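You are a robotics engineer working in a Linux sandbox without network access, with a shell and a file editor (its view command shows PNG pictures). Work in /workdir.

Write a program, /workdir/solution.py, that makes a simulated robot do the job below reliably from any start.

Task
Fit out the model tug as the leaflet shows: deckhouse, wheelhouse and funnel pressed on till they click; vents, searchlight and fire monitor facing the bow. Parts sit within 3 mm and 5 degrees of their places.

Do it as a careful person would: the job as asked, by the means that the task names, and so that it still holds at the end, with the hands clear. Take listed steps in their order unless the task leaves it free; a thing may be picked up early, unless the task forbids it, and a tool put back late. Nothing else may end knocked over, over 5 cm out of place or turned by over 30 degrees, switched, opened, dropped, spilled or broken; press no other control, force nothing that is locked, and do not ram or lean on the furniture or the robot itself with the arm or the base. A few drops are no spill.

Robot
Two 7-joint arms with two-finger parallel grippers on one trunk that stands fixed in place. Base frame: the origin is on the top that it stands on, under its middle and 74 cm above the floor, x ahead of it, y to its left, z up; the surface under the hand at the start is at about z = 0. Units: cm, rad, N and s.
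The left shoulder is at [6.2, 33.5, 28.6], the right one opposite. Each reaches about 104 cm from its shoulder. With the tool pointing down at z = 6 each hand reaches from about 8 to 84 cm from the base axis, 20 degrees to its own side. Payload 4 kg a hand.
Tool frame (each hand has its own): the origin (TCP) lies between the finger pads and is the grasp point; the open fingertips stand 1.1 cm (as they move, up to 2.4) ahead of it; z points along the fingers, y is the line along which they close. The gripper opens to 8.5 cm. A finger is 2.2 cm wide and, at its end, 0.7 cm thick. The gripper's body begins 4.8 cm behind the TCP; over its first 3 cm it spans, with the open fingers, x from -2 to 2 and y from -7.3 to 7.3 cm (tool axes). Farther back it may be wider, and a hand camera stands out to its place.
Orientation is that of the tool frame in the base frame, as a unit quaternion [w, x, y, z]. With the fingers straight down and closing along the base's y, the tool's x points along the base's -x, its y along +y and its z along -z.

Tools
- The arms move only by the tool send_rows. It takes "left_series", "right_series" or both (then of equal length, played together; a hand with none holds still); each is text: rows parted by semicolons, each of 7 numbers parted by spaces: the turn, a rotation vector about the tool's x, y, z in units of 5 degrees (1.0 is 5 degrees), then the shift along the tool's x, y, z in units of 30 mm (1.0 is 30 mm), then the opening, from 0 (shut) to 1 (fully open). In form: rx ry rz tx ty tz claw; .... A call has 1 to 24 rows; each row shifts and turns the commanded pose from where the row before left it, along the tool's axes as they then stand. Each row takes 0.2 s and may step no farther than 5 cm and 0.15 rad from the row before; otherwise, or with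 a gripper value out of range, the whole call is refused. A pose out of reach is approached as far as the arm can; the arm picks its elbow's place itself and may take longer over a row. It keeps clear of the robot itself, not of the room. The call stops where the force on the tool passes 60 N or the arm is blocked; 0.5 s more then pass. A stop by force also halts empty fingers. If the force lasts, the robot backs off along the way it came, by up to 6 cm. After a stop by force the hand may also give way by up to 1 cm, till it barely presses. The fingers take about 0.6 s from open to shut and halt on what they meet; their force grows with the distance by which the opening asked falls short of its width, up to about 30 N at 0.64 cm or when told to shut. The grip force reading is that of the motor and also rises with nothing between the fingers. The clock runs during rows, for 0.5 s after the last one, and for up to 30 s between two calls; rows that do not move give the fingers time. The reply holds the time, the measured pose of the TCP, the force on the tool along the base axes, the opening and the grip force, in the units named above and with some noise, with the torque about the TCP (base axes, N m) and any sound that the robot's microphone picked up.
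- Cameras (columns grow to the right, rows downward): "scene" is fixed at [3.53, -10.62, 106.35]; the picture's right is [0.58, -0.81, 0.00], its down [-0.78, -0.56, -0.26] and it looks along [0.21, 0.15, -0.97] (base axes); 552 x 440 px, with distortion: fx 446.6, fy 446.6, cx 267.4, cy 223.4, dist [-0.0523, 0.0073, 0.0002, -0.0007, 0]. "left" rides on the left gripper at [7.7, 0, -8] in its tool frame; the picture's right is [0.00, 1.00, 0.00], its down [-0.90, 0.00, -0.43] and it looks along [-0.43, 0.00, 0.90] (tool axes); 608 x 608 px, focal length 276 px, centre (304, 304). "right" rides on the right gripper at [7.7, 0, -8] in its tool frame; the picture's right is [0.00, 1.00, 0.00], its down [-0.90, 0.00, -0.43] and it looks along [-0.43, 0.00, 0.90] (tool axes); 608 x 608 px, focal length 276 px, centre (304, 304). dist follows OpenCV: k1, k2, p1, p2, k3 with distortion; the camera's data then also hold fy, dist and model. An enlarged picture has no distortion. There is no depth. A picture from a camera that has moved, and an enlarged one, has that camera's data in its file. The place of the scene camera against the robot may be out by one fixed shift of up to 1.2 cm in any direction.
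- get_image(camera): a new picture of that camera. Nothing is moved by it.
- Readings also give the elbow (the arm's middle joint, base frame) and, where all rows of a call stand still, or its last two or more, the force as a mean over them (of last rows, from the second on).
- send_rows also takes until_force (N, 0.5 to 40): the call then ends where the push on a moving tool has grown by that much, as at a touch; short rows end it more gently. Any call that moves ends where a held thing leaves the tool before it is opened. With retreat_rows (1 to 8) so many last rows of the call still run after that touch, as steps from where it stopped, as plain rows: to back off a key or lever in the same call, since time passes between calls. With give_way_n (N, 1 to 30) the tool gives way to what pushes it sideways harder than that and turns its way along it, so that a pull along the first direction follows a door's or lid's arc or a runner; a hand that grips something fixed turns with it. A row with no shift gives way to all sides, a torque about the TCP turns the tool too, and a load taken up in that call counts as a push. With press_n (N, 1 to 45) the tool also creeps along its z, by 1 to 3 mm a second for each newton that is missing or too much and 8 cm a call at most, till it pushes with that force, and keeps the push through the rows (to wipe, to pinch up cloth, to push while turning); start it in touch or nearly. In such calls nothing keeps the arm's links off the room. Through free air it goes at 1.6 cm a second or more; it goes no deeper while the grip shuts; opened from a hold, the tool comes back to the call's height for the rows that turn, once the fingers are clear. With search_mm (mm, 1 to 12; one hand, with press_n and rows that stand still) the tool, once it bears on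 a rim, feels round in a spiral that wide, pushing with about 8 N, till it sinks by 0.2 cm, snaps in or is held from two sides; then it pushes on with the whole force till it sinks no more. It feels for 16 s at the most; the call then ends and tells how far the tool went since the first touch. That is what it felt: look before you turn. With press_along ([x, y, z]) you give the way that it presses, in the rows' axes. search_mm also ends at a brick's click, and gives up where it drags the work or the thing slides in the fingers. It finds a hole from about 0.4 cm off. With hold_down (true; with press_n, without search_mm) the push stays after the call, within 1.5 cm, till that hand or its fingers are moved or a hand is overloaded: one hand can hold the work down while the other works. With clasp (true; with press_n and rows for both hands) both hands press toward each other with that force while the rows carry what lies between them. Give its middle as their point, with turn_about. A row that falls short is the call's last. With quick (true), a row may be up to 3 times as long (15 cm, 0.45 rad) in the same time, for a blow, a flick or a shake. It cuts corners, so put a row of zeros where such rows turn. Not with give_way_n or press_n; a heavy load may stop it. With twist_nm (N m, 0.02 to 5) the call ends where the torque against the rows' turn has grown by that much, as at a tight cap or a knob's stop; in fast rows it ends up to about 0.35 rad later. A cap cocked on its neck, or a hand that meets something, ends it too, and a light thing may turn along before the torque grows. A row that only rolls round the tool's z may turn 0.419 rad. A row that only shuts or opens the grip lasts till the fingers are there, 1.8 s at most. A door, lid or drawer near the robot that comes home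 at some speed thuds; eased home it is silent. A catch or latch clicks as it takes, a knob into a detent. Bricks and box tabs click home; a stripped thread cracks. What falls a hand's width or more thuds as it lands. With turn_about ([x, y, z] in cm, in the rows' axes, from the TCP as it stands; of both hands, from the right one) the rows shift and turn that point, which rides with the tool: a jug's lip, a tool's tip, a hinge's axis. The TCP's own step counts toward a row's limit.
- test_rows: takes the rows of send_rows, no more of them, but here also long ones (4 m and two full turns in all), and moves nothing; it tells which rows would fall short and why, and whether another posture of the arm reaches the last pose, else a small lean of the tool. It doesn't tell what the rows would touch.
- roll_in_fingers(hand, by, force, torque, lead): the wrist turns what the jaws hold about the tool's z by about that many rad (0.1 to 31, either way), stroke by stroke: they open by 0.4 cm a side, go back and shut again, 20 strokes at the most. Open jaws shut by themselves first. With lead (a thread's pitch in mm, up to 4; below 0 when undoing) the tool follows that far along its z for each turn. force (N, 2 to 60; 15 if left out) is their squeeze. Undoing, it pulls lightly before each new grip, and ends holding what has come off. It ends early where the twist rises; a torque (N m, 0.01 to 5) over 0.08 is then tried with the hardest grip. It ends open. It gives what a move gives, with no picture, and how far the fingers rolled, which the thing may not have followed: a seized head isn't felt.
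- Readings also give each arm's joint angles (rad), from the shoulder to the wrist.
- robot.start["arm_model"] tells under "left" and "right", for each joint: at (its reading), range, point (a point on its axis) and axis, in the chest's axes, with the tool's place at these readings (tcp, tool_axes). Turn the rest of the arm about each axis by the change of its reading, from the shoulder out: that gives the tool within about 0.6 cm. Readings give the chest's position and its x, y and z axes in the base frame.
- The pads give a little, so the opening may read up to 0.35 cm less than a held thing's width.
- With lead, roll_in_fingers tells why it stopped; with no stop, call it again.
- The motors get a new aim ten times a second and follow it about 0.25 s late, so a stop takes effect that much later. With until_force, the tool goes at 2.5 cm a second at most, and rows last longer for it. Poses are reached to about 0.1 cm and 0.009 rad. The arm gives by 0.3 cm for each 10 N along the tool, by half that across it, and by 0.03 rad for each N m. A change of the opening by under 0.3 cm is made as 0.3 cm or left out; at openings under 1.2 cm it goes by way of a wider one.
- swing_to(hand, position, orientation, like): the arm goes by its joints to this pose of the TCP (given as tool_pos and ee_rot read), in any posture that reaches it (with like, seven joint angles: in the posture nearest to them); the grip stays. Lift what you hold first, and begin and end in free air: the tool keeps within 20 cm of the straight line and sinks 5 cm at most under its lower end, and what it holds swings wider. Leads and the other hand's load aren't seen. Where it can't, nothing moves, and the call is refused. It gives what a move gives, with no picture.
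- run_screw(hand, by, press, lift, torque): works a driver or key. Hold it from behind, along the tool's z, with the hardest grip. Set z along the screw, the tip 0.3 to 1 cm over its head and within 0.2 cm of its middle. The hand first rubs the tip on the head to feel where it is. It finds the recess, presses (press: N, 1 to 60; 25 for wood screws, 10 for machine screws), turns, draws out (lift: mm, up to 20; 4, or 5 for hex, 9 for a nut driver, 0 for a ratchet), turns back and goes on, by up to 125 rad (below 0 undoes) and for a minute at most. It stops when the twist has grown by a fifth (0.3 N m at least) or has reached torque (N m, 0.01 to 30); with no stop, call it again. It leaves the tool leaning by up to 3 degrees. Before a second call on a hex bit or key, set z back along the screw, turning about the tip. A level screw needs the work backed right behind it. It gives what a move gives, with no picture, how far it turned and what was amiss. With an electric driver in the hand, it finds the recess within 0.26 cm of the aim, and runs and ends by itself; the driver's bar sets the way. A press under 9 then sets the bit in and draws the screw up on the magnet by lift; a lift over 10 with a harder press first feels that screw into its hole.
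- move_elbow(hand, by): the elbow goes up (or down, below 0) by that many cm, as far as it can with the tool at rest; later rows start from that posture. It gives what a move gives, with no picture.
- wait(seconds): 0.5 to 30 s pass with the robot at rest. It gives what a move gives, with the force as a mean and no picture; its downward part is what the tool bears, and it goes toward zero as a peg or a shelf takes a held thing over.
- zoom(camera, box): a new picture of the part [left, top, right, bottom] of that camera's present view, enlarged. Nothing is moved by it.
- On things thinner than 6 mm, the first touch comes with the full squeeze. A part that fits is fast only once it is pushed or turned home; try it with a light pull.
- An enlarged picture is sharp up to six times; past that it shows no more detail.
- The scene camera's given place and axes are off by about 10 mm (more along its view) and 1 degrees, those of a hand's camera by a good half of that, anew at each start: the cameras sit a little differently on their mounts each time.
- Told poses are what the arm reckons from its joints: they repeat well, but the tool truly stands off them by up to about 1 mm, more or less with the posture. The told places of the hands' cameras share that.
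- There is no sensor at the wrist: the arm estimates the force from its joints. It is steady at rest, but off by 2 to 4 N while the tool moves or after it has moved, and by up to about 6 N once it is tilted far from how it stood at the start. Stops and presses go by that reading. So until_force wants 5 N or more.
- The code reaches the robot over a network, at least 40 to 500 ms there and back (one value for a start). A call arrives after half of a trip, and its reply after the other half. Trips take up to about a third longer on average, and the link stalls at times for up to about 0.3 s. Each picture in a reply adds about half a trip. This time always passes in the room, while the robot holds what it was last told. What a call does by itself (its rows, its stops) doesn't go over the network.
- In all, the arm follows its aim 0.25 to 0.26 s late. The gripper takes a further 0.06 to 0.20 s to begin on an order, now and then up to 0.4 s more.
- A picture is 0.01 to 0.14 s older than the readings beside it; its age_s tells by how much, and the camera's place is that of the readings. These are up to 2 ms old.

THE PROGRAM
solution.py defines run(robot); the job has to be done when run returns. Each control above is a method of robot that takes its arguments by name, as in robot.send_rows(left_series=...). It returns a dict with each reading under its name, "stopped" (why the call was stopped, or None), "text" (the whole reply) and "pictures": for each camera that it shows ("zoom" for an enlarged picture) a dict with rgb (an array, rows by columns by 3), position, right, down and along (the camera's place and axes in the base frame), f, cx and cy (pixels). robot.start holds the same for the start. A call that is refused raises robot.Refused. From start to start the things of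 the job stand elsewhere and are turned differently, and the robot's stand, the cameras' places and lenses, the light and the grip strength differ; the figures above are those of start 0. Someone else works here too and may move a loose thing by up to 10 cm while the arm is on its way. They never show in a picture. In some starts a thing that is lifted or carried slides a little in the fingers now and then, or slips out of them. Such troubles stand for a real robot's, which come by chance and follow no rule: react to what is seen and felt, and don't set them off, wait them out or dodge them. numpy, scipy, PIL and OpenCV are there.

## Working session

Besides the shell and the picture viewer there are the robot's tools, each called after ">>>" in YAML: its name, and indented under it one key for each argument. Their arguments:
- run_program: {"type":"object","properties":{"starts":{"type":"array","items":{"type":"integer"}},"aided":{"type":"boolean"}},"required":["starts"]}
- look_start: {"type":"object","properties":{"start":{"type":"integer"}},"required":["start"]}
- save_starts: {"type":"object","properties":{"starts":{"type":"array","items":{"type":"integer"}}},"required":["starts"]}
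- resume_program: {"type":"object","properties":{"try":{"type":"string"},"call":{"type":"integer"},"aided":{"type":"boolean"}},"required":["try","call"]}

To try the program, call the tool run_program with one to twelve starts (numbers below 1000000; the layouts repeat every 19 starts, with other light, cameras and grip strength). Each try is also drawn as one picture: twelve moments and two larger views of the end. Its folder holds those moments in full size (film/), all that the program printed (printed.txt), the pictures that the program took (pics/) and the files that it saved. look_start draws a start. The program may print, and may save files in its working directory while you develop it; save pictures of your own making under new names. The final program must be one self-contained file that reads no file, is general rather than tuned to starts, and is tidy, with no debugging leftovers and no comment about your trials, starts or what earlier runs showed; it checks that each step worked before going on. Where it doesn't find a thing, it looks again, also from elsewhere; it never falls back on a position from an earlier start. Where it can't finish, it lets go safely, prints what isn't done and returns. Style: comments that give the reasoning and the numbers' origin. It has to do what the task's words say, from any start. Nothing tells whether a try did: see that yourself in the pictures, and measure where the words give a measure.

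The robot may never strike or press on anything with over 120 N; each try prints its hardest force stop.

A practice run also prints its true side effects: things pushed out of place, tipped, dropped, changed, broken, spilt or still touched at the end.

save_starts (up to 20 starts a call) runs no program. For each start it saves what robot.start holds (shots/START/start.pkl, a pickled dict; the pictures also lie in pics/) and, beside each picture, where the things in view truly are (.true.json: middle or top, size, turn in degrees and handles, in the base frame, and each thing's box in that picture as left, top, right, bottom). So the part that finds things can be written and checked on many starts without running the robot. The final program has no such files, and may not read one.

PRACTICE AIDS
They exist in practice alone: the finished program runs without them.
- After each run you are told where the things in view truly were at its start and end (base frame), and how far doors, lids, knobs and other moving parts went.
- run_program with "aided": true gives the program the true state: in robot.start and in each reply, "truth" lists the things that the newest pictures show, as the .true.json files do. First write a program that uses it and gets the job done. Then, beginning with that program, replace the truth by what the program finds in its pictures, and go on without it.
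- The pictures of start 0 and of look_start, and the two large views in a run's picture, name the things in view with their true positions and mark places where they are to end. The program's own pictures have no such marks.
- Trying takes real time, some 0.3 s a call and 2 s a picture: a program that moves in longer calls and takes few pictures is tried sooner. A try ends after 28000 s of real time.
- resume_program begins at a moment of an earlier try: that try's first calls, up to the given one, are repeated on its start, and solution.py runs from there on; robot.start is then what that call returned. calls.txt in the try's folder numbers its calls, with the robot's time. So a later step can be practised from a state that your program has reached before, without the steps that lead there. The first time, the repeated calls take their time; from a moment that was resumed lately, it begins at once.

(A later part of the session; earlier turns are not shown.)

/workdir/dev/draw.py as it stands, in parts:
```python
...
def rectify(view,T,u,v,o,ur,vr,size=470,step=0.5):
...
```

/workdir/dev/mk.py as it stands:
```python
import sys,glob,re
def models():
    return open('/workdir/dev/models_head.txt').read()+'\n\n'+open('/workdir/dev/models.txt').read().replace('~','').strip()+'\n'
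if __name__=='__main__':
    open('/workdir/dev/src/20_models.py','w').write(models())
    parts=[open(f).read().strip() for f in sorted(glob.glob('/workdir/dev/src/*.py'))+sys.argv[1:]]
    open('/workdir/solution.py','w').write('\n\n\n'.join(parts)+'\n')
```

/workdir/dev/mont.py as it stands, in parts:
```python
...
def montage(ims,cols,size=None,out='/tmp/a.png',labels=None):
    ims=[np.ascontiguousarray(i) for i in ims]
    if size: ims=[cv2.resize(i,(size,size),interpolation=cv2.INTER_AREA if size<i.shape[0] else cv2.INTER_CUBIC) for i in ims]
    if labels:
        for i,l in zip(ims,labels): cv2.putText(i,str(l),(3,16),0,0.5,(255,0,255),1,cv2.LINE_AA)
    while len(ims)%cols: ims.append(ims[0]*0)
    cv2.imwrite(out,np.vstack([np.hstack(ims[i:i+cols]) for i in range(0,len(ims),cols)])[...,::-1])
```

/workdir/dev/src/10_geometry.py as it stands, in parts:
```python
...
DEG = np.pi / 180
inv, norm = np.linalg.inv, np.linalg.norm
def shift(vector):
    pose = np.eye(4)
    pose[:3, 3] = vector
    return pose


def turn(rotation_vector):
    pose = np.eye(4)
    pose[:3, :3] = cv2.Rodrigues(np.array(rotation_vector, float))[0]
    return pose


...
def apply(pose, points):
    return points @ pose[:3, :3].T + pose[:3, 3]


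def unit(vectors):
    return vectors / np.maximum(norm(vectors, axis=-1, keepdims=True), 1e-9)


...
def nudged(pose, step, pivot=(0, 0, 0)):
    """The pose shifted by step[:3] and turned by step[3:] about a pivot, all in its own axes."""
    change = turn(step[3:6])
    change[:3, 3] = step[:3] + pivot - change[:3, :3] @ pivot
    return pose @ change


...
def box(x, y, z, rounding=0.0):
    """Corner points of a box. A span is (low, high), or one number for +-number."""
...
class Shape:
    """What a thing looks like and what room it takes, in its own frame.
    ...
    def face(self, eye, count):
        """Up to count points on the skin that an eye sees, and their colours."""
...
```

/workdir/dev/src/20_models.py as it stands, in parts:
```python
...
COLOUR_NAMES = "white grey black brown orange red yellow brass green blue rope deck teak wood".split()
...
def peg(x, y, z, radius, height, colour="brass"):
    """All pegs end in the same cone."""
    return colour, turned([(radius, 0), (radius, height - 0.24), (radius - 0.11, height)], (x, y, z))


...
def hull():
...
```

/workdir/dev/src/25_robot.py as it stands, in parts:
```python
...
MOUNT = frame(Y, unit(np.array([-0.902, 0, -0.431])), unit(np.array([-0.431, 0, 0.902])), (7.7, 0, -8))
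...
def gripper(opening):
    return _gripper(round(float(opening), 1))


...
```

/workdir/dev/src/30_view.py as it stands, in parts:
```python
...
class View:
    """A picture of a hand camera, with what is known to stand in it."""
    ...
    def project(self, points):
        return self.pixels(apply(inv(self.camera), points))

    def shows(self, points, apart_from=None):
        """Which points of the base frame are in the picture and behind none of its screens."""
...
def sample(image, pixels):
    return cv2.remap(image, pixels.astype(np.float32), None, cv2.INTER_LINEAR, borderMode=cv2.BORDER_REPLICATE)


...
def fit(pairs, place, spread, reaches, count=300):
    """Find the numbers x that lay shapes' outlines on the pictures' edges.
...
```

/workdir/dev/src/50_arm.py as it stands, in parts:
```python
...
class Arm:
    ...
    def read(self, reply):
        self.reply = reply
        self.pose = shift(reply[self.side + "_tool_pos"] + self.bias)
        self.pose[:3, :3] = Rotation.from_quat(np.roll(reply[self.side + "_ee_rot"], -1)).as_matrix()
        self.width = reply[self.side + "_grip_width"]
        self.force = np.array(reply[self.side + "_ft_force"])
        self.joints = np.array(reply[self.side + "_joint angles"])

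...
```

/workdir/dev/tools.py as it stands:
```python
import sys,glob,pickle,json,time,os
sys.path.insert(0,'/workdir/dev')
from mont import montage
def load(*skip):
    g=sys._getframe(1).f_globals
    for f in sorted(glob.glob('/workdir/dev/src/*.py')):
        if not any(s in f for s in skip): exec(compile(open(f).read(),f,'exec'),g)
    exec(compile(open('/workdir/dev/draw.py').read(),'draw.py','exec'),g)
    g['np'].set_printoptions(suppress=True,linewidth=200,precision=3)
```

>>> run_program:
  starts: [202,203,204,205,206,207,208]
  aided: true

```text
start 202: the program ran to its end; ended at 117 s after 114 calls; force stops 0; side effects: none; picture: runs/009_start202/film.png
truly, at the start (base frame, cm): tug hull on its plinth middle [25.0, -3.6, 3.8], turned -14.0 degrees; wheelhouse roof middle [19.1, -28.9, 1.8], turned -149.0 degrees; brass searchlight middle [27.3, -32.3, 2.1], turned -2.0 degrees; red fire monitor middle [25.8, -37.2, 2.2], turned -5.0 degrees; yellow mast middle [33.4, -28.3, 5.9], turned 155.0 degrees; cowl vent middle [33.9, 22.0, 2.5], turned -138.0 degrees; cowl vent middle [19.4, 22.9, 2.5], turned -123.0 degrees; green anchor windlass middle [39.0, -39.6, 1.9], turned -31.0 degrees; blue towing winch middle [27.6, 19.4, 2.3], turned -44.0 degrees; orange lifeboat middle [16.9, 11.6, 0.9], turned -107.0 degrees; flagstaff middle [23.1, 21.4, 3.6], turned -94.0 degrees; white deckhouse middle [40.2, 31.5, 2.5], turned 33.0 degrees; brown wheelhouse middle [38.2, -26.3, 2.4], turned 89.0 degrees; yellow funnel middle [26.8, 35.7, 3.2], turned 31.0 degrees; tug leaflet middle [55.4, -5.3, 13.3], turned -97.0 degrees; wheelhouse board middle [29.8, -30.0, 0.8], turned -90.0 degrees
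truly, at the end (base frame, cm): tug hull on its plinth middle [25.0, -3.6, 3.8], turned -14.0 degrees; wheelhouse roof middle [19.1, -28.9, 1.8], turned -149.0 degrees; brass searchlight middle [27.3, -32.3, 2.1], turned -2.0 degrees; red fire monitor middle [25.8, -37.2, 2.2], turned -5.0 degrees; yellow mast middle [33.4, -28.3, 5.9], turned 155.0 degrees; cowl vent middle [33.9, 22.0, 2.5], turned -138.0 degrees; cowl vent middle [19.4, 22.9, 2.5], turned -123.0 degrees; green anchor windlass middle [39.0, -39.6, 1.9], turned -31.0 degrees; blue towing winch middle [27.6, 19.4, 2.3], turned -44.0 degrees; orange lifeboat middle [16.9, 11.6, 0.9], turned -107.0 degrees; flagstaff middle [23.1, 21.4, 3.6], turned -94.0 degrees; white deckhouse middle [40.2, 31.5, 2.5], turned 33.0 degrees; brown wheelhouse middle [38.2, -26.3, 2.4], turned 89.0 degrees; yellow funnel middle [26.8, 35.7, 3.2], turned 31.0 degrees; blue t-shirt middle [30.9, 55.1, 3.9], its own corners (two of the hem, then the upper outer ends) [[22.8, 55.6, 0.6], [30.4, 57.4, 0.5], [32.5, 45.3, 0.5], [24.8, 62.4, 0.7]], the middle of its top edge [40.1, 49.9, 0.6], 17% lying open; wheelhouse board middle [29.8, -30.0, 0.8], turned -90.0 degrees
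116.8 271.65807461738586

start 203: the program ran to its end; ended at 146 s after 114 calls; force stops 0; side effects: none; picture: runs/009_start203/film.png
truly, at the start (base frame, cm): tug hull on its plinth middle [25.3, 12.5, 3.8], turned 158.0 degrees; wheelhouse roof middle [39.2, -28.1, 1.8], turned 2.0 degrees; brass searchlight middle [29.6, -15.8, 2.1], turned -27.0 degrees; red fire monitor middle [33.6, -30.7, 1.3], turned -176.0 degrees; yellow mast middle [24.0, -29.4, 5.9], turned -168.0 degrees; cowl vent middle [29.5, 40.7, 2.5], turned 25.0 degrees; cowl vent middle [20.0, 26.2, 1.6], turned 110.0 degrees; green anchor windlass middle [19.2, -16.7, 1.9], turned 10.0 degrees; blue towing winch middle [28.5, 45.9, 2.3], turned 81.0 degrees; orange lifeboat middle [35.1, 29.9, 2.0], turned 76.0 degrees; flagstaff middle [23.6, 31.1, 3.6], turned -90.0 degrees; white deckhouse middle [39.2, 39.8, 2.5], turned -171.0 degrees; brown wheelhouse middle [37.1, -16.8, 2.4], turned 11.0 degrees; yellow funnel middle [34.7, 46.4, 3.2], turned -92.0 degrees; tug leaflet middle [55.8, 4.4, 13.3], turned -92.0 degrees; deckhouse board middle [29.8, 37.0, 0.8], turned -90.0 degrees
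truly, at the end (base frame, cm): tug hull on its plinth middle [25.3, 12.5, 3.8], turned 158.0 degrees; wheelhouse roof middle [39.2, -28.1, 1.8], turned 2.0 degrees; brass searchlight middle [29.6, -15.8, 2.1], turned -27.0 degrees; red fire monitor middle [33.6, -30.7, 1.3], turned -176.0 degrees; yellow mast middle [24.0, -29.4, 5.9], turned -168.0 degrees; cowl vent middle [29.5, 40.7, 2.5], turned 25.0 degrees; cowl vent middle [20.0, 26.2, 1.6], turned 110.0 degrees; green anchor windlass middle [19.2, -16.7, 1.9], turned 10.0 degrees; blue towing winch middle [28.5, 45.9, 2.3], turned 81.0 degrees; orange lifeboat middle [35.1, 29.9, 2.0], turned 76.0 degrees; flagstaff middle [23.6, 31.1, 3.6], turned -90.0 degrees; white deckhouse middle [39.2, 39.8, 2.5], turned -171.0 degrees; brown wheelhouse middle [37.1, -16.8, 2.4], turned 11.0 degrees; yellow funnel middle [34.7, 46.4, 3.2], turned -92.0 degrees; deckhouse board middle [29.8, 37.0, 0.8], turned -90.0 degrees; wheelhouse board middle [29.8, -20.0, 0.8], turned -90.0 degrees
146.2 314.3142423629761

start 204: the program ran to its end; ended at 145 s after 114 calls; force stops 0; side effects: none; picture: runs/009_start204/film.png
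truly, at the start (base frame, cm): tug hull on its plinth middle [24.0, 5.2, 3.8], turned -137.0 degrees; wheelhouse roof middle [43.9, -29.9, 1.8], turned 100.0 degrees; brass searchlight middle [46.5, -18.8, 1.2], turned -64.0 degrees; red fire monitor middle [28.9, -35.0, 2.2], turned -155.0 degrees; yellow mast middle [23.9, -22.1, 5.9], turned -168.0 degrees; cowl vent middle [25.1, 27.1, 2.5], turned -149.0 degrees; cowl vent middle [43.1, 43.4, 1.7], turned 172.0 degrees; green anchor windlass middle [44.4, -35.9, 1.6], turned 136.0 degrees; blue towing winch middle [26.3, 35.1, 2.3], turned -137.0 degrees; orange lifeboat middle [34.4, 22.2, 2.0], turned 87.0 degrees; flagstaff middle [28.6, 26.1, 3.6], turned -90.0 degrees; white deckhouse middle [43.4, 31.8, 2.5], turned 4.0 degrees; brown wheelhouse middle [41.6, -19.8, 2.4], turned -90.0 degrees; yellow funnel middle [33.5, 28.1, 3.2], turned 102.0 degrees; wheelhouse board middle [34.8, -25.0, 0.8], turned -90.0 degrees; tug leaflet middle [62.1, 10.9, 13.3], turned -88.0 degrees
truly, at the end (base frame, cm): tug hull on its plinth middle [24.0, 5.2, 3.8], turned -137.0 degrees; wheelhouse roof middle [43.9, -29.9, 1.8], turned 100.0 degrees; brass searchlight middle [46.5, -18.8, 1.2], turned -64.0 degrees; red fire monitor middle [28.9, -35.0, 2.2], turned -155.0 degrees; yellow mast middle [23.9, -22.1, 5.9], turned -168.0 degrees; cowl vent middle [25.1, 27.1, 2.5], turned -149.0 degrees; cowl vent middle [43.1, 43.4, 1.7], turned 172.0 degrees; green anchor windlass middle [44.4, -35.9, 1.6], turned 136.0 degrees; blue towing winch middle [26.3, 35.1, 2.3], turned -137.0 degrees; orange lifeboat middle [34.4, 22.2, 2.0], turned 87.0 degrees; flagstaff middle [28.6, 26.1, 3.6], turned -90.0 degrees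; white deckhouse middle [43.4, 31.8, 2.5], turned 4.0 degrees; brown wheelhouse middle [41.6, -19.8, 2.4], turned -90.0 degrees; yellow funnel middle [33.5, 28.1, 3.2], turned 102.0 degrees; deckhouse board middle [34.8, 32.0, 0.8], turned -90.0 degrees; wheelhouse board middle [34.8, -25.0, 0.8], turned -90.0 degrees
145.2 298.6106107234955

start 205: the program ran to its end; ended at 95 s after 114 calls; force stops 0; side effects: none; picture: runs/009_start205/film.png
truly, at the start (base frame, cm): tug hull on its plinth middle [30.1, 4.2, 3.8], turned 157.0 degrees; wheelhouse roof middle [38.3, -25.1, 1.8], turned -122.0 degrees; brass searchlight middle [41.6, -15.4, 2.1], turned -55.0 degrees; red fire monitor middle [31.4, -31.2, 1.3], turned -44.0 degrees; yellow mast middle [45.9, -30.8, 5.0], turned 180.0 degrees; cowl vent middle [31.8, 34.1, 2.5], turned -123.0 degrees; cowl vent middle [44.6, 27.9, 2.5], turned -124.0 degrees; green anchor windlass middle [31.3, -24.8, 1.9], turned 77.0 degrees; blue towing winch middle [27.3, 46.2, 2.3], turned 7.0 degrees; orange lifeboat middle [32.8, 24.8, 0.9], turned 70.0 degrees; flagstaff middle [28.4, 30.7, 3.6], turned -89.0 degrees; white deckhouse middle [41.6, 36.8, 2.5], turned -89.0 degrees; brown wheelhouse middle [40.7, -10.1, 2.4], turned 84.0 degrees; yellow funnel middle [26.0, 36.3, 3.2], turned -122.0 degrees; tug leaflet middle [61.9, -1.3, 13.3], turned -86.0 degrees; wheelhouse board middle [34.8, -20.0, 0.8], turned -90.0 degrees
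truly, at the end (base frame, cm): tug hull on its plinth middle [30.1, 4.2, 3.8], turned 157.0 degrees; wheelhouse roof middle [38.3, -25.1, 1.8], turned -122.0 degrees; brass searchlight middle [41.6, -15.4, 2.1], turned -55.0 degrees; red fire monitor middle [31.4, -31.2, 1.3], turned -44.0 degrees; yellow mast middle [45.9, -30.8, 5.0], turned 180.0 degrees; cowl vent middle [31.8, 34.1, 2.5], turned -123.0 degrees; cowl vent middle [44.6, 27.9, 2.5], turned -124.0 degrees; green anchor windlass middle [31.3, -24.8, 1.9], turned 77.0 degrees; blue towing winch middle [27.3, 46.2, 2.3], turned 7.0 degrees; orange lifeboat middle [32.8, 24.8, 0.9], turned 70.0 degrees; flagstaff middle [28.4, 30.7, 3.6], turned -89.0 degrees; white deckhouse middle [41.6, 36.8, 2.5], turned -89.0 degrees; brown wheelhouse middle [40.7, -10.1, 2.4], turned 84.0 degrees; yellow funnel middle [26.0, 36.3, 3.2], turned -122.0 degrees; deckhouse board middle [34.6, 36.7, 0.8], turned -89.0 degrees; wheelhouse board middle [34.8, -20.0, 0.8], turned -90.0 degrees
94.6 250.57231545448303

start 206: the program ran to its end; ended at 124 s after 114 calls; force stops 0; side effects: none; picture: runs/009_start206/film.png
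truly, at the start (base frame, cm): tug hull on its plinth middle [25.6, -0.1, 3.8], turned 54.0 degrees; wheelhouse roof middle [44.9, -32.6, 1.8], turned 115.0 degrees; brass searchlight middle [45.5, -19.1, 1.2], turned 14.0 degrees; red fire monitor middle [41.4, -19.1, 1.3], turned 26.0 degrees; yellow mast middle [24.8, -28.2, 5.9], turned 120.0 degrees; cowl vent middle [34.2, 18.0, 2.5], turned 91.0 degrees; cowl vent middle [37.1, 20.2, 2.5], turned -38.0 degrees; green anchor windlass middle [30.1, -27.9, 1.9], turned -37.0 degrees; blue towing winch middle [26.5, 30.7, 2.3], turned -90.0 degrees; orange lifeboat middle [28.6, 27.0, 2.0], turned -90.0 degrees; flagstaff middle [28.6, 21.1, 3.6], turned -90.0 degrees; white deckhouse middle [46.1, 26.2, 2.5], turned -153.0 degrees; brown wheelhouse middle [37.4, -24.5, 2.4], turned -172.0 degrees; yellow funnel middle [37.0, 34.8, 3.2], turned -50.0 degrees; tug leaflet middle [61.8, -6.8, 13.3], turned -93.0 degrees; wheelhouse board middle [34.8, -30.0, 0.8], turned -90.0 degrees
truly, at the end (base frame, cm): tug hull on its plinth middle [25.6, -0.1, 3.8], turned 54.0 degrees; wheelhouse roof middle [44.9, -32.6, 1.8], turned 115.0 degrees; brass searchlight middle [45.5, -19.1, 1.2], turned 14.0 degrees; red fire monitor middle [41.4, -19.1, 1.3], turned 26.0 degrees; yellow mast middle [24.8, -28.2, 5.9], turned 120.0 degrees; cowl vent middle [34.2, 18.0, 2.5], turned 91.0 degrees; cowl vent middle [37.1, 20.2, 2.5], turned -38.0 degrees; green anchor windlass middle [30.1, -27.9, 1.9], turned -37.0 degrees; blue towing winch middle [26.5, 30.7, 2.3], turned -90.0 degrees; orange lifeboat middle [28.6, 27.0, 2.0], turned -90.0 degrees; flagstaff middle [28.6, 21.1, 3.6], turned -90.0 degrees; white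 deckhouse middle [46.1, 26.2, 2.5], turned -153.0 degrees; brown wheelhouse middle [37.4, -24.5, 2.4], turned -172.0 degrees; yellow funnel middle [37.0, 34.8, 3.2], turned -50.0 degrees; blue t-shirt middle [35.9, 55.1, 3.9], its own corners (two of the hem, then the upper outer ends) [[27.8, 55.6, 0.6], [35.4, 57.4, 0.5], [37.5, 45.3, 0.5], [29.8, 62.4, 0.7]], the middle of its top edge [45.1, 49.9, 0.6], 17% lying open; wheelhouse board middle [34.8, -30.0, 0.8], turned -90.0 degrees
124.2 300.0152475833893

start 207: the program ran to its end; ended at 112 s after 114 calls; force stops 0; side effects: none; picture: runs/009_start207/film.png
truly, at the start (base frame, cm): tug hull on its plinth middle [21.9, -0.9, 3.8], turned -9.0 degrees; wheelhouse roof middle [38.0, -29.8, 1.8], turned 171.0 degrees; brass searchlight middle [21.7, -26.8, 2.1], turned -158.0 degrees; red fire monitor middle [20.3, -31.1, 2.2], turned -54.0 degrees; yellow mast middle [28.8, -26.4, 5.9], turned 127.0 degrees; cowl vent middle [37.4, 20.9, 2.5], turned 150.0 degrees; cowl vent middle [19.5, 24.5, 2.5], turned 97.0 degrees; green anchor windlass middle [34.3, -40.5, 1.7], turned -124.0 degrees; blue towing winch middle [26.9, 25.9, 2.3], turned -87.0 degrees; orange lifeboat middle [20.1, 29.9, 2.0], turned -7.0 degrees; flagstaff middle [22.8, 19.9, 3.6], turned -99.0 degrees; white deckhouse middle [40.0, 28.9, 2.5], turned 163.0 degrees; brown wheelhouse middle [36.3, -21.1, 2.4], turned 99.0 degrees; yellow funnel middle [28.9, 18.6, 3.2], turned 47.0 degrees; tug leaflet middle [57.7, -8.4, 13.3], turned -91.0 degrees; deckhouse board middle [29.8, 24.8, 0.8], turned -99.0 degrees
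truly, at the end (base frame, cm): tug hull on its plinth middle [21.9, -0.9, 3.8], turned -9.0 degrees; wheelhouse roof middle [38.0, -29.8, 1.8], turned 171.0 degrees; brass searchlight middle [21.7, -26.8, 2.1], turned -158.0 degrees; red fire monitor middle [20.3, -31.1, 2.2], turned -54.0 degrees; yellow mast middle [28.8, -26.4, 5.9], turned 127.0 degrees; cowl vent middle [37.4, 20.9, 2.5], turned 150.0 degrees; cowl vent middle [19.5, 24.5, 2.5], turned 97.0 degrees; green anchor windlass middle [34.3, -40.5, 1.7], turned -124.0 degrees; blue towing winch middle [26.9, 25.9, 2.3], turned -87.0 degrees; orange lifeboat middle [20.1, 29.9, 2.0], turned -7.0 degrees; flagstaff middle [22.8, 19.9, 3.6], turned -99.0 degrees; white deckhouse middle [40.0, 28.9, 2.5], turned 163.0 degrees; brown wheelhouse middle [36.3, -21.1, 2.4], turned 99.0 degrees; yellow funnel middle [28.9, 18.6, 3.2], turned 47.0 degrees; blue t-shirt middle [30.9, 55.1, 3.9], its own corners (two of the hem, then the upper outer ends) [[22.8, 55.6, 0.6], [30.4, 57.4, 0.5], [32.5, 45.3, 0.5], [24.8, 62.4, 0.7]], the middle of its top edge [40.1, 49.9, 0.6], 17% lying open; wheelhouse board middle [28.7, -30.4, 0.8], turned -82.0 degrees
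112.1 283.5045392513275

start 208: the program ran to its end; ended at 111 s after 114 calls; force stops 0; side effects: none; picture: runs/009_start208/film.png
truly, at the start (base frame, cm): tug hull on its plinth middle [21.9, 3.2, 3.8], turned 25.0 degrees; wheelhouse roof middle [40.2, -30.1, 1.8], turned 50.0 degrees; brass searchlight middle [35.6, -15.6, 2.1], turned 45.0 degrees; red fire monitor middle [34.2, -25.5, 2.2], turned 75.0 degrees; yellow mast middle [22.1, -41.9, 0.5], turned 26.0 degrees; cowl vent middle [30.1, 28.3, 2.5], turned -143.0 degrees; cowl vent middle [27.1, 20.4, 0.6], turned 38.0 degrees; green anchor windlass middle [30.1, -24.4, 1.9], turned -22.0 degrees; blue towing winch middle [17.6, 38.3, 2.0], turned -138.0 degrees; orange lifeboat middle [17.2, 26.5, 0.9], turned -177.0 degrees; flagstaff middle [23.6, 26.1, 3.6], turned -90.0 degrees; white deckhouse middle [41.9, 32.9, 2.4], turned 38.0 degrees; brown wheelhouse middle [18.0, -15.8, 2.2], turned -77.0 degrees; yellow funnel middle [42.7, 17.9, 1.3], turned -157.0 degrees; deckhouse board middle [29.8, 32.0, 0.8], turned -90.0 degrees; tug leaflet middle [55.3, -3.0, 13.3], turned -89.0 degrees
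truly, at the end (base frame, cm): tug hull on its plinth middle [21.9, 3.2, 3.8], turned 25.0 degrees; wheelhouse roof middle [40.2, -30.1, 1.8], turned 50.0 degrees; brass searchlight middle [35.6, -15.6, 2.1], turned 45.0 degrees; red fire monitor middle [34.2, -25.5, 2.2], turned 75.0 degrees; yellow mast middle [22.1, -41.9, 0.5], turned 26.0 degrees; cowl vent middle [30.1, 28.3, 2.5], turned -143.0 degrees; cowl vent middle [27.1, 20.4, 0.6], turned 38.0 degrees; green anchor windlass middle [30.1, -24.4, 1.9], turned -22.0 degrees; blue towing winch middle [17.6, 38.3, 2.0], turned -138.0 degrees; orange lifeboat middle [17.2, 26.5, 0.9], turned -177.0 degrees; flagstaff middle [23.6, 26.1, 3.6], turned -90.0 degrees; white deckhouse middle [41.9, 32.9, 2.4], turned 38.0 degrees; brown wheelhouse middle [18.0, -15.8, 2.2], turned -77.0 degrees; yellow funnel middle [42.7, 17.9, 1.3], turned -157.0 degrees; deckhouse board middle [29.8, 32.0, 0.8], turned -90.0 degrees; wheelhouse board middle [29.8, -25.0, 0.8], turned -90.0 degrees
111.0 260.89407753944397
```

```bash
cd /workdir; mkdir -p data; for d in runs/008_* runs/009_*; do n=${d##*start}; mv $d/survey.pkl data/survey$((n-190)).pkl; rm -rf $d/pics; done; ls data
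```

```text
survey0.pkl
survey1.pkl
survey10.pkl
survey11.pkl
survey12.pkl
survey13.pkl
survey14.pkl
survey15.pkl
survey16.pkl
survey17.pkl
survey18.pkl
survey2.pkl
survey3.pkl
survey4.pkl
survey5.pkl
survey6.pkl
survey7.pkl
survey8.pkl
survey9.pkl
```

```bash
cd /workdir/dev; export OMP_NUM_THREADS=1; python3 - <<'E'
t=open('models.txt').read()
for a,b in (('~-15.05','~-15.02'),('~-11.31','~-11.3'),('~-7.91','~-7.9'),('~10.13','~10.1'),('~7.53','~7.51'),('~8.03','~8.01'),('~-8.41','~-8.4'),('~4.42','~4.4'),('~-13.91','~-13.9'),('~14.98','~14.96')): t=t.replace(a,b)
open('models.txt','w').write(t)
E
python3 mk.py x_survey.py
cat > sv.py <<'E'
from tools import *
load()
def data(k): return pickle.load(open(f'/workdir/data/survey{k}.pkl','rb'))
def tr(D,n): return [t for t in D['truth'] if n in t['name']]
def tpose(t): return shift([*t['centre'][:2],0])@turn(Z*t['yaw']*DEG)
def views(D,side,tags,E=np.eye(4)):
    out=[]
    for s in D['S']:
        if s['side']==side and s['tag'] in tags:
            v=View(s,E); v.hand=(gripper(s['w']),v.told@inv(MOUNT)); v.screens=[v.hand]; out.append(v)
    return out
E
cat > cal19.py <<'E'
from sv import *
s,l=hull(); H=Shape(s,.15,l)
out={}
for k in range(19):
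    D=data(k); T0=tpose(tr(D,'hull')[0]); line=f'{k} '
    for side in ('left','right'):
        t0=time.time()
        V=views(D,side,('survey','hull'))
        def place(x): return [shift([*x[12+2*i:14+2*i],0])@inv(nudged(v.told,x))@nudged(T0,x[6:]) for i,v in enumerate(V)]
        x=fit([(H,v) for v in V],place,[.6,.6,1,.012,.012,.012,.3,.3,.01,.001,.001,.02]+[.03]*2*len(V),[1.5,1,.7,.4,.25,.15],600)
        out[k,side]=nudged(np.eye(4),x),nudged(T0,x[6:])
        line+=f'{x[:3].round(2)} {(x[3:6]/DEG).round(2)} d{(nudged(T0,x[6:])-T0)[:3,3].round(2)} {np.abs(x[12:]).max():.2f} {time.time()-t0:.0f}s | '
    print(line)
pickle.dump(out,open('cal19.pkl','wb'))
E
python3 cal19.py
```

```text
0 [0.29 0.27 0.91] [0.22 0.56 0.38] d[ 0.06 -0.06  0.  ] 0.01 2s | [ 0.08 -0.4  -0.04] [0.37 0.13 0.16] d[0.19 0.02 0.  ] 0.02 1s | 
1 [-0.3   0.48 -1.2 ] [-0.4  -0.21  0.27] d[-0.08 -0.02 -0.  ] 0.03 1s | [ 0.19 -0.2   0.29] [-0.19 -0.02 -0.02] d[ 0.07 -0.06  0.  ] 0.04 1s | 
2 [0.58 0.   1.57] [ 0.05 -0.03 -0.14] d[0.08 0.17 0.  ] 0.03 1s | [-0.94 -0.18 -1.  ] [0.33 0.29 0.07] d[ 0.04  0.04 -0.  ] 0.03 1s | 
3 [-0.07 -0.34 -0.44] [0.4  0.48 0.12] d[-0.03  0.09  0.  ] 0.08 1s | [0.14 0.29 1.66] [-0.01 -0.22 -0.02] d[-0.11 -0.09  0.  ] 0.02 1s | 
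4 [ 0.24 -0.03 -1.18] [ 0.27 -0.37 -0.63] d[-0.1  -0.01 -0.  ] 0.01 1s | [ 0.29 -0.26 -0.42] [-0.06  0.52 -0.9 ] d[-0.03 -0.13  0.  ] 0.03 1s | 
5 [-0.25 -0.89 -0.44] [ 0.44 -0.12  0.07] d[ 0.06 -0.04  0.  ] 0.01 1s | [ 0.37 -0.04  1.14] [-0.03 -0.3   0.19] d[ 0.12 -0.06  0.  ] 0.01 1s | 
6 [0.07 0.67 0.17] [-0.12  0.12  0.09] d[ 0.11  0.16 -0.  ] 0.03 1s | [0.09 0.06 1.08] [-0.45  0.24 -0.46] d[0.09 0.06 0.  ] 0.03 1s | 
7 [-0.25  0.07 -1.1 ] [ 0.14 -0.49 -0.19] d[-0.09 -0.07 -0.  ] 0.01 1s | [-0.05  0.28 -0.66] [-0.34 -0.36 -0.1 ] d[ 0.04  0.09 -0.  ] 0.02 1s | 
8 [-0.13 -0.11  0.15] [-0.42 -0.03  0.04] d[-0.09 -0.14  0.  ] 0.04 1s | [-0.08  0.6   0.14] [-0.31  0.11 -0.01] d[-0.04 -0.09 -0.  ] 0.04 1s | 
9 [ 0.45 -0.46 -0.78] [ 0.8   0.48 -0.23] d[-0.05  0.1  -0.  ] 0.02 1s | [-0.07 -0.13 -0.86] [-0.08 -0.28  0.17] d[-0.11  0.03 -0.  ] 0.02 1s | 
10 [ 0.48 -0.19 -0.59] [ 0.08 -0.38  0.9 ] d[ 0.01  0.18 -0.  ] 0.02 1s | [-0.3   0.25  0.34] [-0.36  0.68 -0.16] d[ 0.11  0.06 -0.  ] 0.02 1s | 
11 [ 0.13 -0.66  0.13] [-0.23 -0.6  -0.09] d[-0.05  0.07  0.  ] 0.04 1s | [ 0.6  -0.21 -0.87] [0.62 0.6  0.33] d[ 0.    0.07 -0.  ] 0.03 1s | 
12 [ 0.84  0.21 -0.15] [-0.13 -0.24 -0.33] d[ 0.14 -0.1  -0.  ] 0.03 1s | [-0.59 -0.56 -0.35] [-0.19 -0.55  0.09] d[0.12 0.07 0.  ] 0.02 1s | 
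13 [-0.31  0.34  1.5 ] [ 0.2  -0.2   0.37] d[-0.07  0.1   0.  ] 0.02 1s | [0.13 0.17 0.18] [0.51 0.11 0.04] d[-0.13 -0.06 -0.  ] 0.01 1s | 
14 [-0.13 -0.73  0.  ] [ 0.44 -0.01  0.19] d[-0.09 -0.04  0.  ] 0.03 2s | [ 0.22 -0.22 -0.69] [0.41 0.6  0.22] d[ 0.07  0.02 -0.  ] 0.02 1s | 
15 [-0.2   0.1   0.87] [-0.13 -0.17 -0.54] d[-0.07  0.12  0.  ] 0.03 1s | [ 0.15  0.55 -0.24] [-0.34 -0.11  0.21] d[ 0.05 -0.37 -0.  ] 0.03 1s | 
16 [-0.24  0.16 -0.18] [-0.69 -0.16 -0.21] d[ 0.12 -0.03 -0.  ] 0.02 1s | [ 0.36 -0.65  0.72] [0.4  0.51 0.09] d[0.04 0.11 0.  ] 0.01 2s | 
17 [ 0.08  0.34 -1.09] [-0.07  0.16  0.62] d[ 0.05 -0.08 -0.  ] 0.03 1s | [0.11 0.41 0.26] [0.42 0.54 0.45] d[ 0.09 -0.1   0.  ] 0.02 1s | 
18 [-0.25 -0.07 -0.81] [-0.21  0.03 -0.31] d[ 0.14 -0.05 -0.  ] 0.03 1s | [-0.17 -0.13 -1.07] [-0.09  0.37  0.03] d[ 0.08  0.11 -0.  ] 0.02 1s | 
```

```bash
cd /workdir/dev; export OMP_NUM_THREADS=1; python3 - <<'E'
from sv import *
C=pickle.load(open('cal19.pkl','rb'))
ims=[]
for side,n in (('left','deckhouse board'),('right','wheelhouse board')):
    acc=[]
    for k in range(19):
        D=data(k); T0=tpose(tr(D,n)[0]); V=views(D,side,('survey',),C[k,side][0])
        B=Shape([('wood',box(9.95,10.95,(0,.88)))],.4)
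        x=fit([(B,v) for v in V],lambda x:[inv(v.camera)@nudged(T0,x) for v in V],[.3,.3,.001,.0001,.0001,.02],[.5,.3,.2])
        for v in V:
            v.rgb=v.rgb*170/np.median(v.rgb)
            acc.append(rectify(v,nudged(T0,x),X,Y,[0,0,1.2],(-12,12),(-12,12),size=600,step=1))
    m=np.median(acc,0); ims.append(np.clip((m-m.mean((0,1)))*4+128,0,255).astype('u1'))
D=data(5); V=views(D,'left',('wide',),C[5,'left'][0]); L=tpose(tr(D,'leaflet')[0])
ims.append(rectify(V[3],np.eye(4),X,Y,[0,0,8.6],(15,75),(20,80),size=600,step=2.5))
ims.append(rectify(V[2],np.eye(4),X,Y,[0,0,8.6],(15,75),(20,80),size=600,step=2.5))
up=unit(np.array([0,18.8,26.5]))
ims.append(rectify(V[3],L,X,up,[0,-9.65,0],(-25,25),(-10,40),size=600,step=2.5))
ims.append(rectify(V[0],L,Y,Z,[-21,0,0],(-20,20),(-10,30),size=600,step=2.5))
montage(ims,3)
E
```

```text
(no output)
```

View /tmp/a.png

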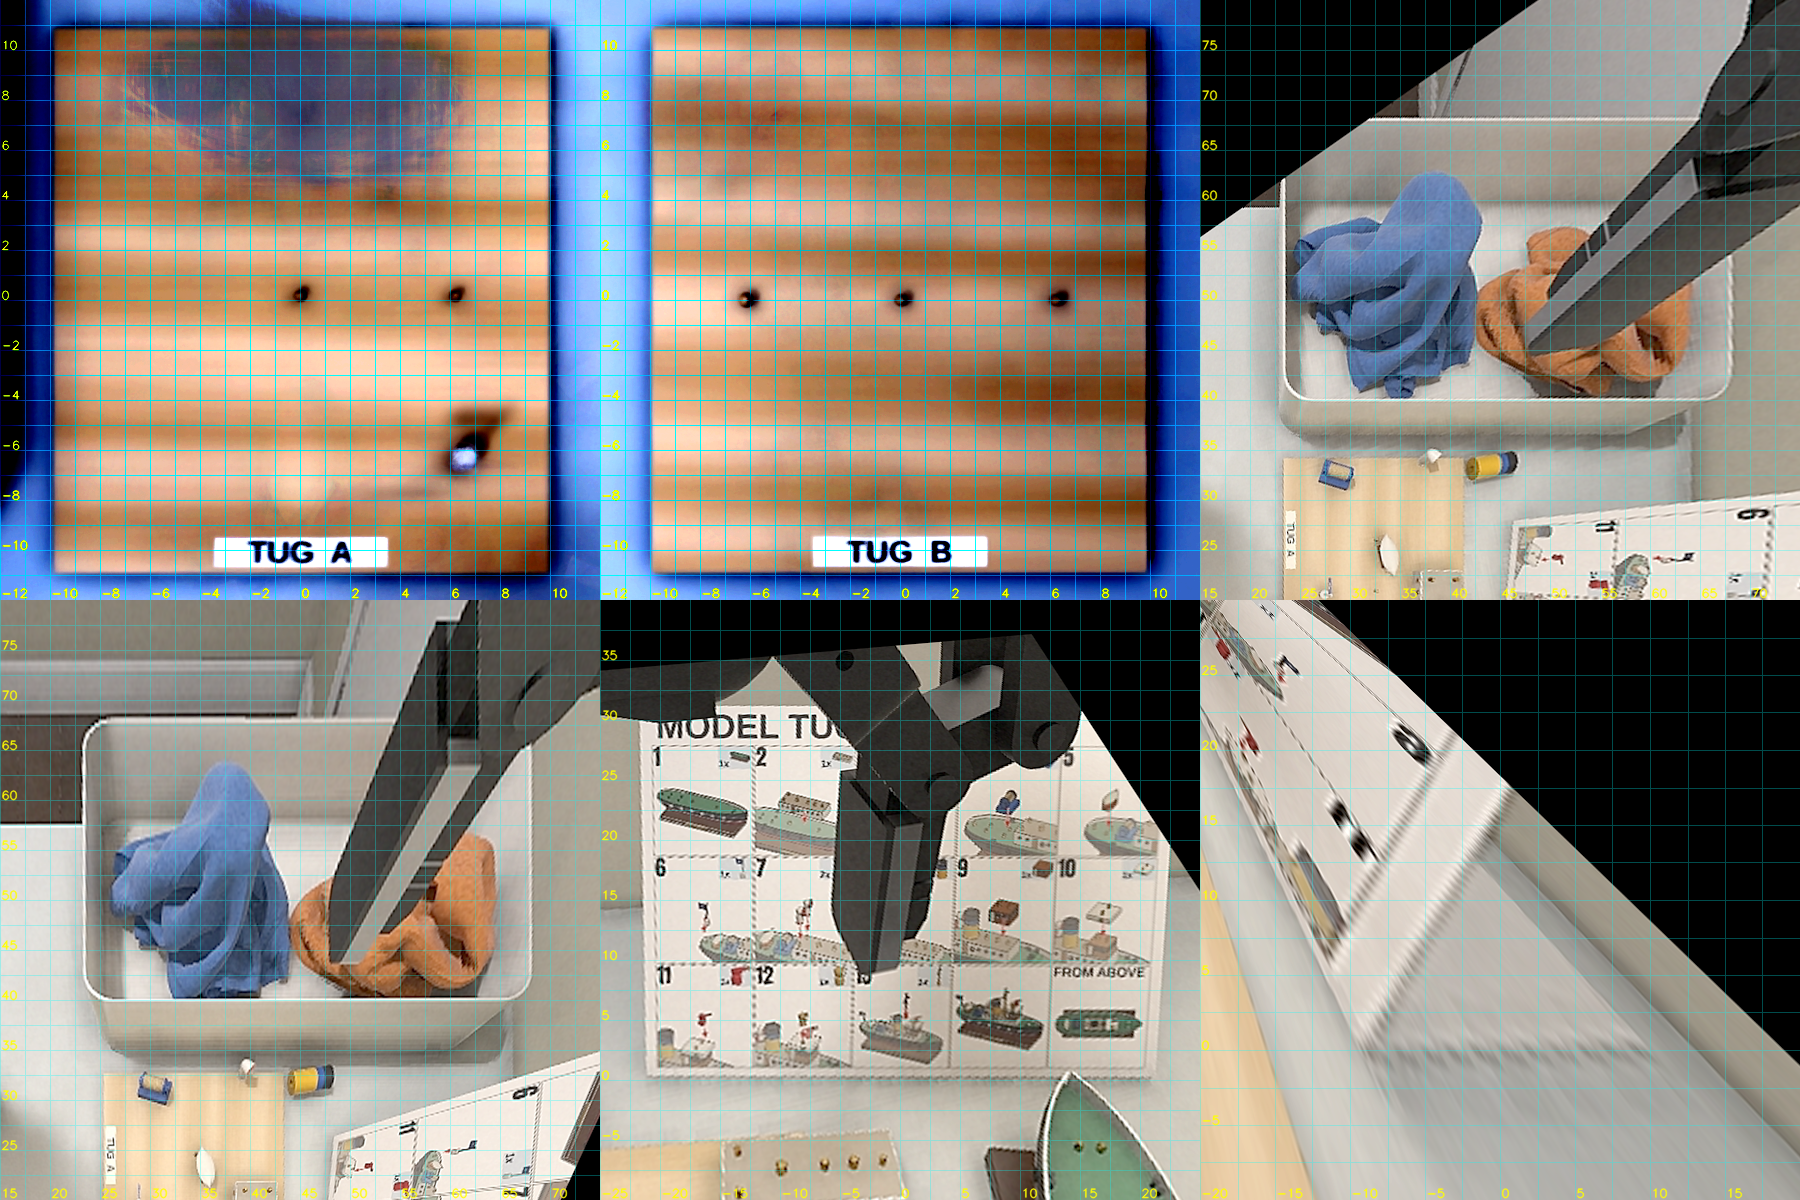

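```bash
cd /workdir/dev; export OMP_NUM_THREADS=1; cat >> models.txt <<'E'


def board(pegs):
    return ([("wood", box(9.97, 10.97, (0, BOARD - 0.02))), ("white", box(3.5, (-10.75, -9.55), (0.8, BOARD)))]
            + [peg(x, y, BOARD, 0.27, 0.7, None) for x, y in pegs])


def leaflet():
    def on_sheet(*points):
        return [(across, -9.65 + 0.579 * up, 0.816 * up) for across, up in points]

    sheet = np.array(on_sheet((-21, 0.3), (21, 0.3), (21, 31.8), (-21, 31.8)))
    ruling = [on_sheet((x, 1.2), (x, 27.8)) for x in (-20, -12, -4, 4, 12, 20)]
    ruling += [on_sheet((-20, up), (20, up)) for up in (1.2, 9.6, 18.7, 27.8)]
    stand = np.vstack([box(20.8, 9, (0, 0)), box(20.8, (3, 3), (15, 15))])
    return [("white", np.vstack([sheet, sheet + (0, 0.4, -0.25)])), (None, stand)], ruling


def basket():
    arc = (np.arange(20) + 0.5) * np.pi / 10
    rim = np.column_stack([np.sign(np.cos(arc)) * 19 + 3.5 * np.cos(arc), np.sign(np.sin(arc)) * 10.7 + 3.5 * np.sin(arc),
                           np.full(20, 8.6)])
    return [("white", np.vstack([rim, rim * [0.97, 0.95, 0]]))]
E
echo 'BOARD = 0.9  # the thickness of the boards' >> models_head.txt; python3 mk.py x_survey.py
cat > col.py <<'E'
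from sv import *
C=pickle.load(open('cal19.pkl','rb'))
N=dict(deckhouse='white deckhouse',windlass='windlass',winch='winch',lifeboat='lifeboat',flagstaff='flagstaff',vent='vent',funnel='funnel',wheelhouse='brown wheel',roof='roof',monitor='monitor',searchlight='searchlight',mast='mast')
SH={n:Shape(globals()[n]()) for n in N}
s,l=hull(); H=Shape(s,.15,l); B=Shape(board([]),.4)
out=[]
for k in range(19):
    D=data(k)
    for side in ('left','right'):
        V=views(D,side,('survey',),C[k,side][0])
        px=np.vstack([v.rgb[::8,::8].reshape(-1,3) for v in V]); m=px.mean(1); ok=(m>np.median(m))&(np.ptp(px,axis=1)<.22*m)
        white=np.median(px[ok]/m[ok,None],0)
        items=[(H,C[k,side][1],'hull'),(B,tpose(tr(D,'deckhouse board' if side=='left' else 'wheelhouse board')[0]),'board')]
        for n,key in N.items():
            for t in tr(D,key):
                if t['tilt']>1 or (t['centre'][1]>0)!=(side=='left'): continue
                sh=SH[n]; T0=shift(t['centre'])@turn(Z*t['yaw']*DEG)@shift(-sh.centre)
                x=fit([(sh,v) for v in V],lambda x:[inv(v.camera)@nudged(T0,x) for v in V],[.2,.2,.05,.001,.001,.02],[.3,.2],150); items.append((sh,nudged(T0,x),n))
        for v in V:
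            ref=np.percentile(v.rgb[::8,::8].mean(2),75)
            for sh,T0,n in items:
                P,c=sh.face(apply(inv(T0),v.camera[:3,3]),100); P=apply(T0,P); ok=v.shows(P)
                if ok.any(): out+=[(n,cc,*r) for cc,r in zip(c[ok],sample(v.rgb,v.project(P[ok])[None])[0]/white/ref)]
    print(k,white,end='')
pickle.dump(out,open('col.pkl','wb'))
E
python3 col.py; python3 - <<'E'
from sv import *
out=pickle.load(open('col.pkl','rb'))
from collections import defaultdict
G=defaultdict(list)
for n,c,*r in out: G[COLOUR_NAMES[c],n].append(r)
for k in sorted(G):
    r=np.array(G[k]); m=r.mean(1); u=(r[:,0]-r[:,1])/(m+.1); v=((r[:,0]+r[:,1])/2-r[:,2])/(m+.1)
    p=lambda a:np.percentile(a,[15,50,85]).round(2)
    print(k,len(r),np.median(r,0).round(2),'m',p(m),'u',p(u),'v',p(v))
E
```

```text
0 [1.013 1.013 0.972]1 [1.013 1.016 0.97 ]2 [1.018 1.014 0.967]3 [1.037 1.01  0.953]4 [1.058 1.008 0.932]5 [0.992 1.017 0.989]6 [1.058 1.018 0.924]7 [1.012 1.017 0.969]8 [1.033 1.018 0.948]9 [1.016 1.002 0.981]10 [1.019 1.007 0.973]11 [1.035 1.008 0.956]12 [1.045 1.002 0.951]13 [1.007 1.018 0.974]14 [1.011 1.018 0.97 ]15 [1.048 1.012 0.939]16 [1.019 1.006 0.974]17 [1.04  1.011 0.946]18 [1.009 1.018 0.971]('black', 'deckhouse') 5 [0.67 0.5  0.33] m [0.41 0.5  0.74] u [0.19 0.27 0.29] v [0.32 0.42 0.44]
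('black', 'funnel') 1720 [0.43 0.41 0.43] m [0.28 0.42 0.56] u [-0.    0.01  0.06] v [-0.07 -0.04  0.04]
('black', 'hull') 66 [0.27 0.3  0.28] m [0.11 0.28 0.55] u [-0.23 -0.03  0.02] v [-0.04  0.01  0.08]
('black', 'mast') 160 [0.57 0.45 0.27] m [0.32 0.43 0.63] u [0.02 0.24 0.4 ] v [0.03 0.44 0.74]
('black', 'wheelhouse') 86 [0.52 0.4  0.29] m [0.26 0.41 0.57] u [0.14 0.2  0.29] v [0.18 0.3  0.38]
('black', 'windlass') 527 [0.15 0.18 0.15] m [0.09 0.16 0.33] u [-0.36 -0.04  0.03] v [-0.02  0.08  0.19]
('blue', 'flagstaff') 761 [0.63 0.61 0.71] m [0.52 0.66 0.79] u [-0.03  0.03  0.1 ] v [-0.29 -0.14  0.06]
('blue', 'funnel') 196 [0.48 0.43 0.46] m [0.36 0.45 0.58] u [-0.02  0.09  0.18] v [-0.23 -0.01  0.2 ]
('blue', 'winch') 1251 [0.34 0.4  0.62] m [0.31 0.45 0.62] u [-0.19 -0.12  0.  ] v [-0.64 -0.48 -0.22]
('brass', 'deckhouse') 64 [0.66 0.51 0.26] m [0.38 0.47 0.7 ] u [0.18 0.31 0.39] v [0.35 0.61 0.76]
('brass', 'hull') 121 [0.34 0.36 0.1 ] m [0.2  0.26 0.43] u [-0.2  -0.04  0.14] v [0.37 0.68 0.8 ]
('brass', 'monitor') 278 [0.76 0.59 0.33] m [0.38 0.57 0.84] u [0.1  0.28 0.43] v [0.26 0.55 0.81]
('brass', 'roof') 77 [0.75 0.59 0.31] m [0.45 0.56 0.91] u [0.09 0.28 0.36] v [0.2  0.57 0.78]
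('brass', 'searchlight') 3240 [0.69 0.48 0.18] m [0.34 0.45 0.75] u [0.17 0.34 0.44] v [0.4  0.72 0.88]
('brass', 'wheelhouse') 160 [0.68 0.45 0.2 ] m [0.29 0.44 0.98] u [0.19 0.41 0.63] v [0.37 0.71 0.91]
('brown', 'deckhouse') 7 [0.52 0.35 0.27] m [0.35 0.37 0.53] u [0.13 0.33 0.38] v [0.19 0.35 0.48]
('brown', 'lifeboat') 140 [0.43 0.28 0.18] m [0.23 0.3  0.57] u [0.12 0.33 0.49] v [0.15 0.43 0.57]
('brown', 'wheelhouse') 3524 [0.82 0.56 0.43] m [0.43 0.6  0.79] u [0.27 0.37 0.5 ] v [0.25 0.38 0.56]
('deck', 'hull') 6371 [0.49 0.68 0.55] m [0.48 0.57 0.67] u [-0.32 -0.29 -0.26] v [0.03 0.05 0.07]
('green', 'roof') 11 [0.51 0.59 0.42] m [0.36 0.52 0.68] u [-0.39 -0.15  0.05] v [0.08 0.25 0.31]
('green', 'windlass') 1628 [0.31 0.56 0.35] m [0.27 0.41 0.56] u [-0.65 -0.45 -0.15] v [0.1  0.16 0.27]
('grey', 'deckhouse') 1248 [0.89 0.82 0.73] m [0.76 0.81 0.84] u [0.08 0.08 0.09] v [0.13 0.14 0.15]
('orange', 'deckhouse') 9 [0.97 0.81 0.74] m [0.61 0.84 0.91] u [0.11 0.17 0.49] v [0.13 0.18 0.43]
('orange', 'lifeboat') 80 [0.86 0.8  0.74] m [0.54 0.8  0.97] u [0.06 0.1  0.34] v [0.08 0.13 0.37]
('red', 'monitor') 3114 [0.9  0.25 0.2 ] m [0.34 0.46 0.59] u [0.64 1.12 1.34] v [0.43 0.67 0.77]
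('red', 'roof') 5 [0.81 0.53 0.47] m [0.48 0.58 0.66] u [0.28 0.39 0.52] v [0.23 0.23 0.41]
('red', 'vent') 418 [0.79 0.46 0.36] m [0.41 0.54 0.74] u [0.25 0.52 0.97] v [0.21 0.4  0.68]
('rope', 'winch') 600 [0.9  0.75 0.58] m [0.55 0.74 0.83] u [0.13 0.16 0.19] v [0.21 0.32 0.35]
('white', 'board') 168 [1.18 1.13 1.06] m [0.55 1.12 1.29] u [0.03 0.04 0.05] v [0.06 0.08 0.1 ]
('white', 'deckhouse') 1423 [0.89 0.82 0.72] m [0.75 0.81 0.84] u [0.07 0.08 0.09] v [0.13 0.14 0.15]
('white', 'flagstaff') 2797 [1.04 0.96 0.9 ] m [0.7  0.96 1.12] u [0.04 0.06 0.12] v [0.03 0.08 0.2 ]
('white', 'lifeboat') 2390 [1.22 1.17 1.12] m [1.08 1.17 1.23] u [0.03 0.03 0.04] v [0.05 0.06 0.07]
('white', 'mast') 441 [1.01 0.92 0.85] m [0.64 0.92 1.19] u [0.03 0.07 0.15] v [0.02 0.11 0.26]
('white', 'roof') 2680 [1.15 1.11 1.1 ] m [1.   1.12 1.22] u [0.02 0.03 0.03] v [0.01 0.02 0.03]
('white', 'searchlight') 64 [0.92 0.8  0.61] m [0.66 0.78 0.92] u [0.06 0.15 0.2 ] v [0.12 0.28 0.38]
('white', 'vent') 5610 [1.11 1.06 1.02] m [0.7  1.07 1.27] u [0.02 0.04 0.11] v [0.02 0.05 0.17]
('white', 'wheelhouse') 66 [0.77 0.64 0.53] m [0.49 0.65 0.9 ] u [0.09 0.14 0.2 ] v [0.14 0.22 0.29]
('wood', 'board') 8232 [1.09 0.93 0.72] m [0.77 0.91 1.01] u [0.14 0.16 0.18] v [0.25 0.29 0.33]
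('yellow', 'funnel') 656 [0.78 0.54 0.17] m [0.44 0.5  0.58] u [0.31 0.41 0.45] v [0.53 0.83 0.93]
('yellow', 'mast') 2891 [0.87 0.64 0.22] m [0.43 0.59 0.74] u [0.23 0.35 0.41] v [0.44 0.74 0.93]
```

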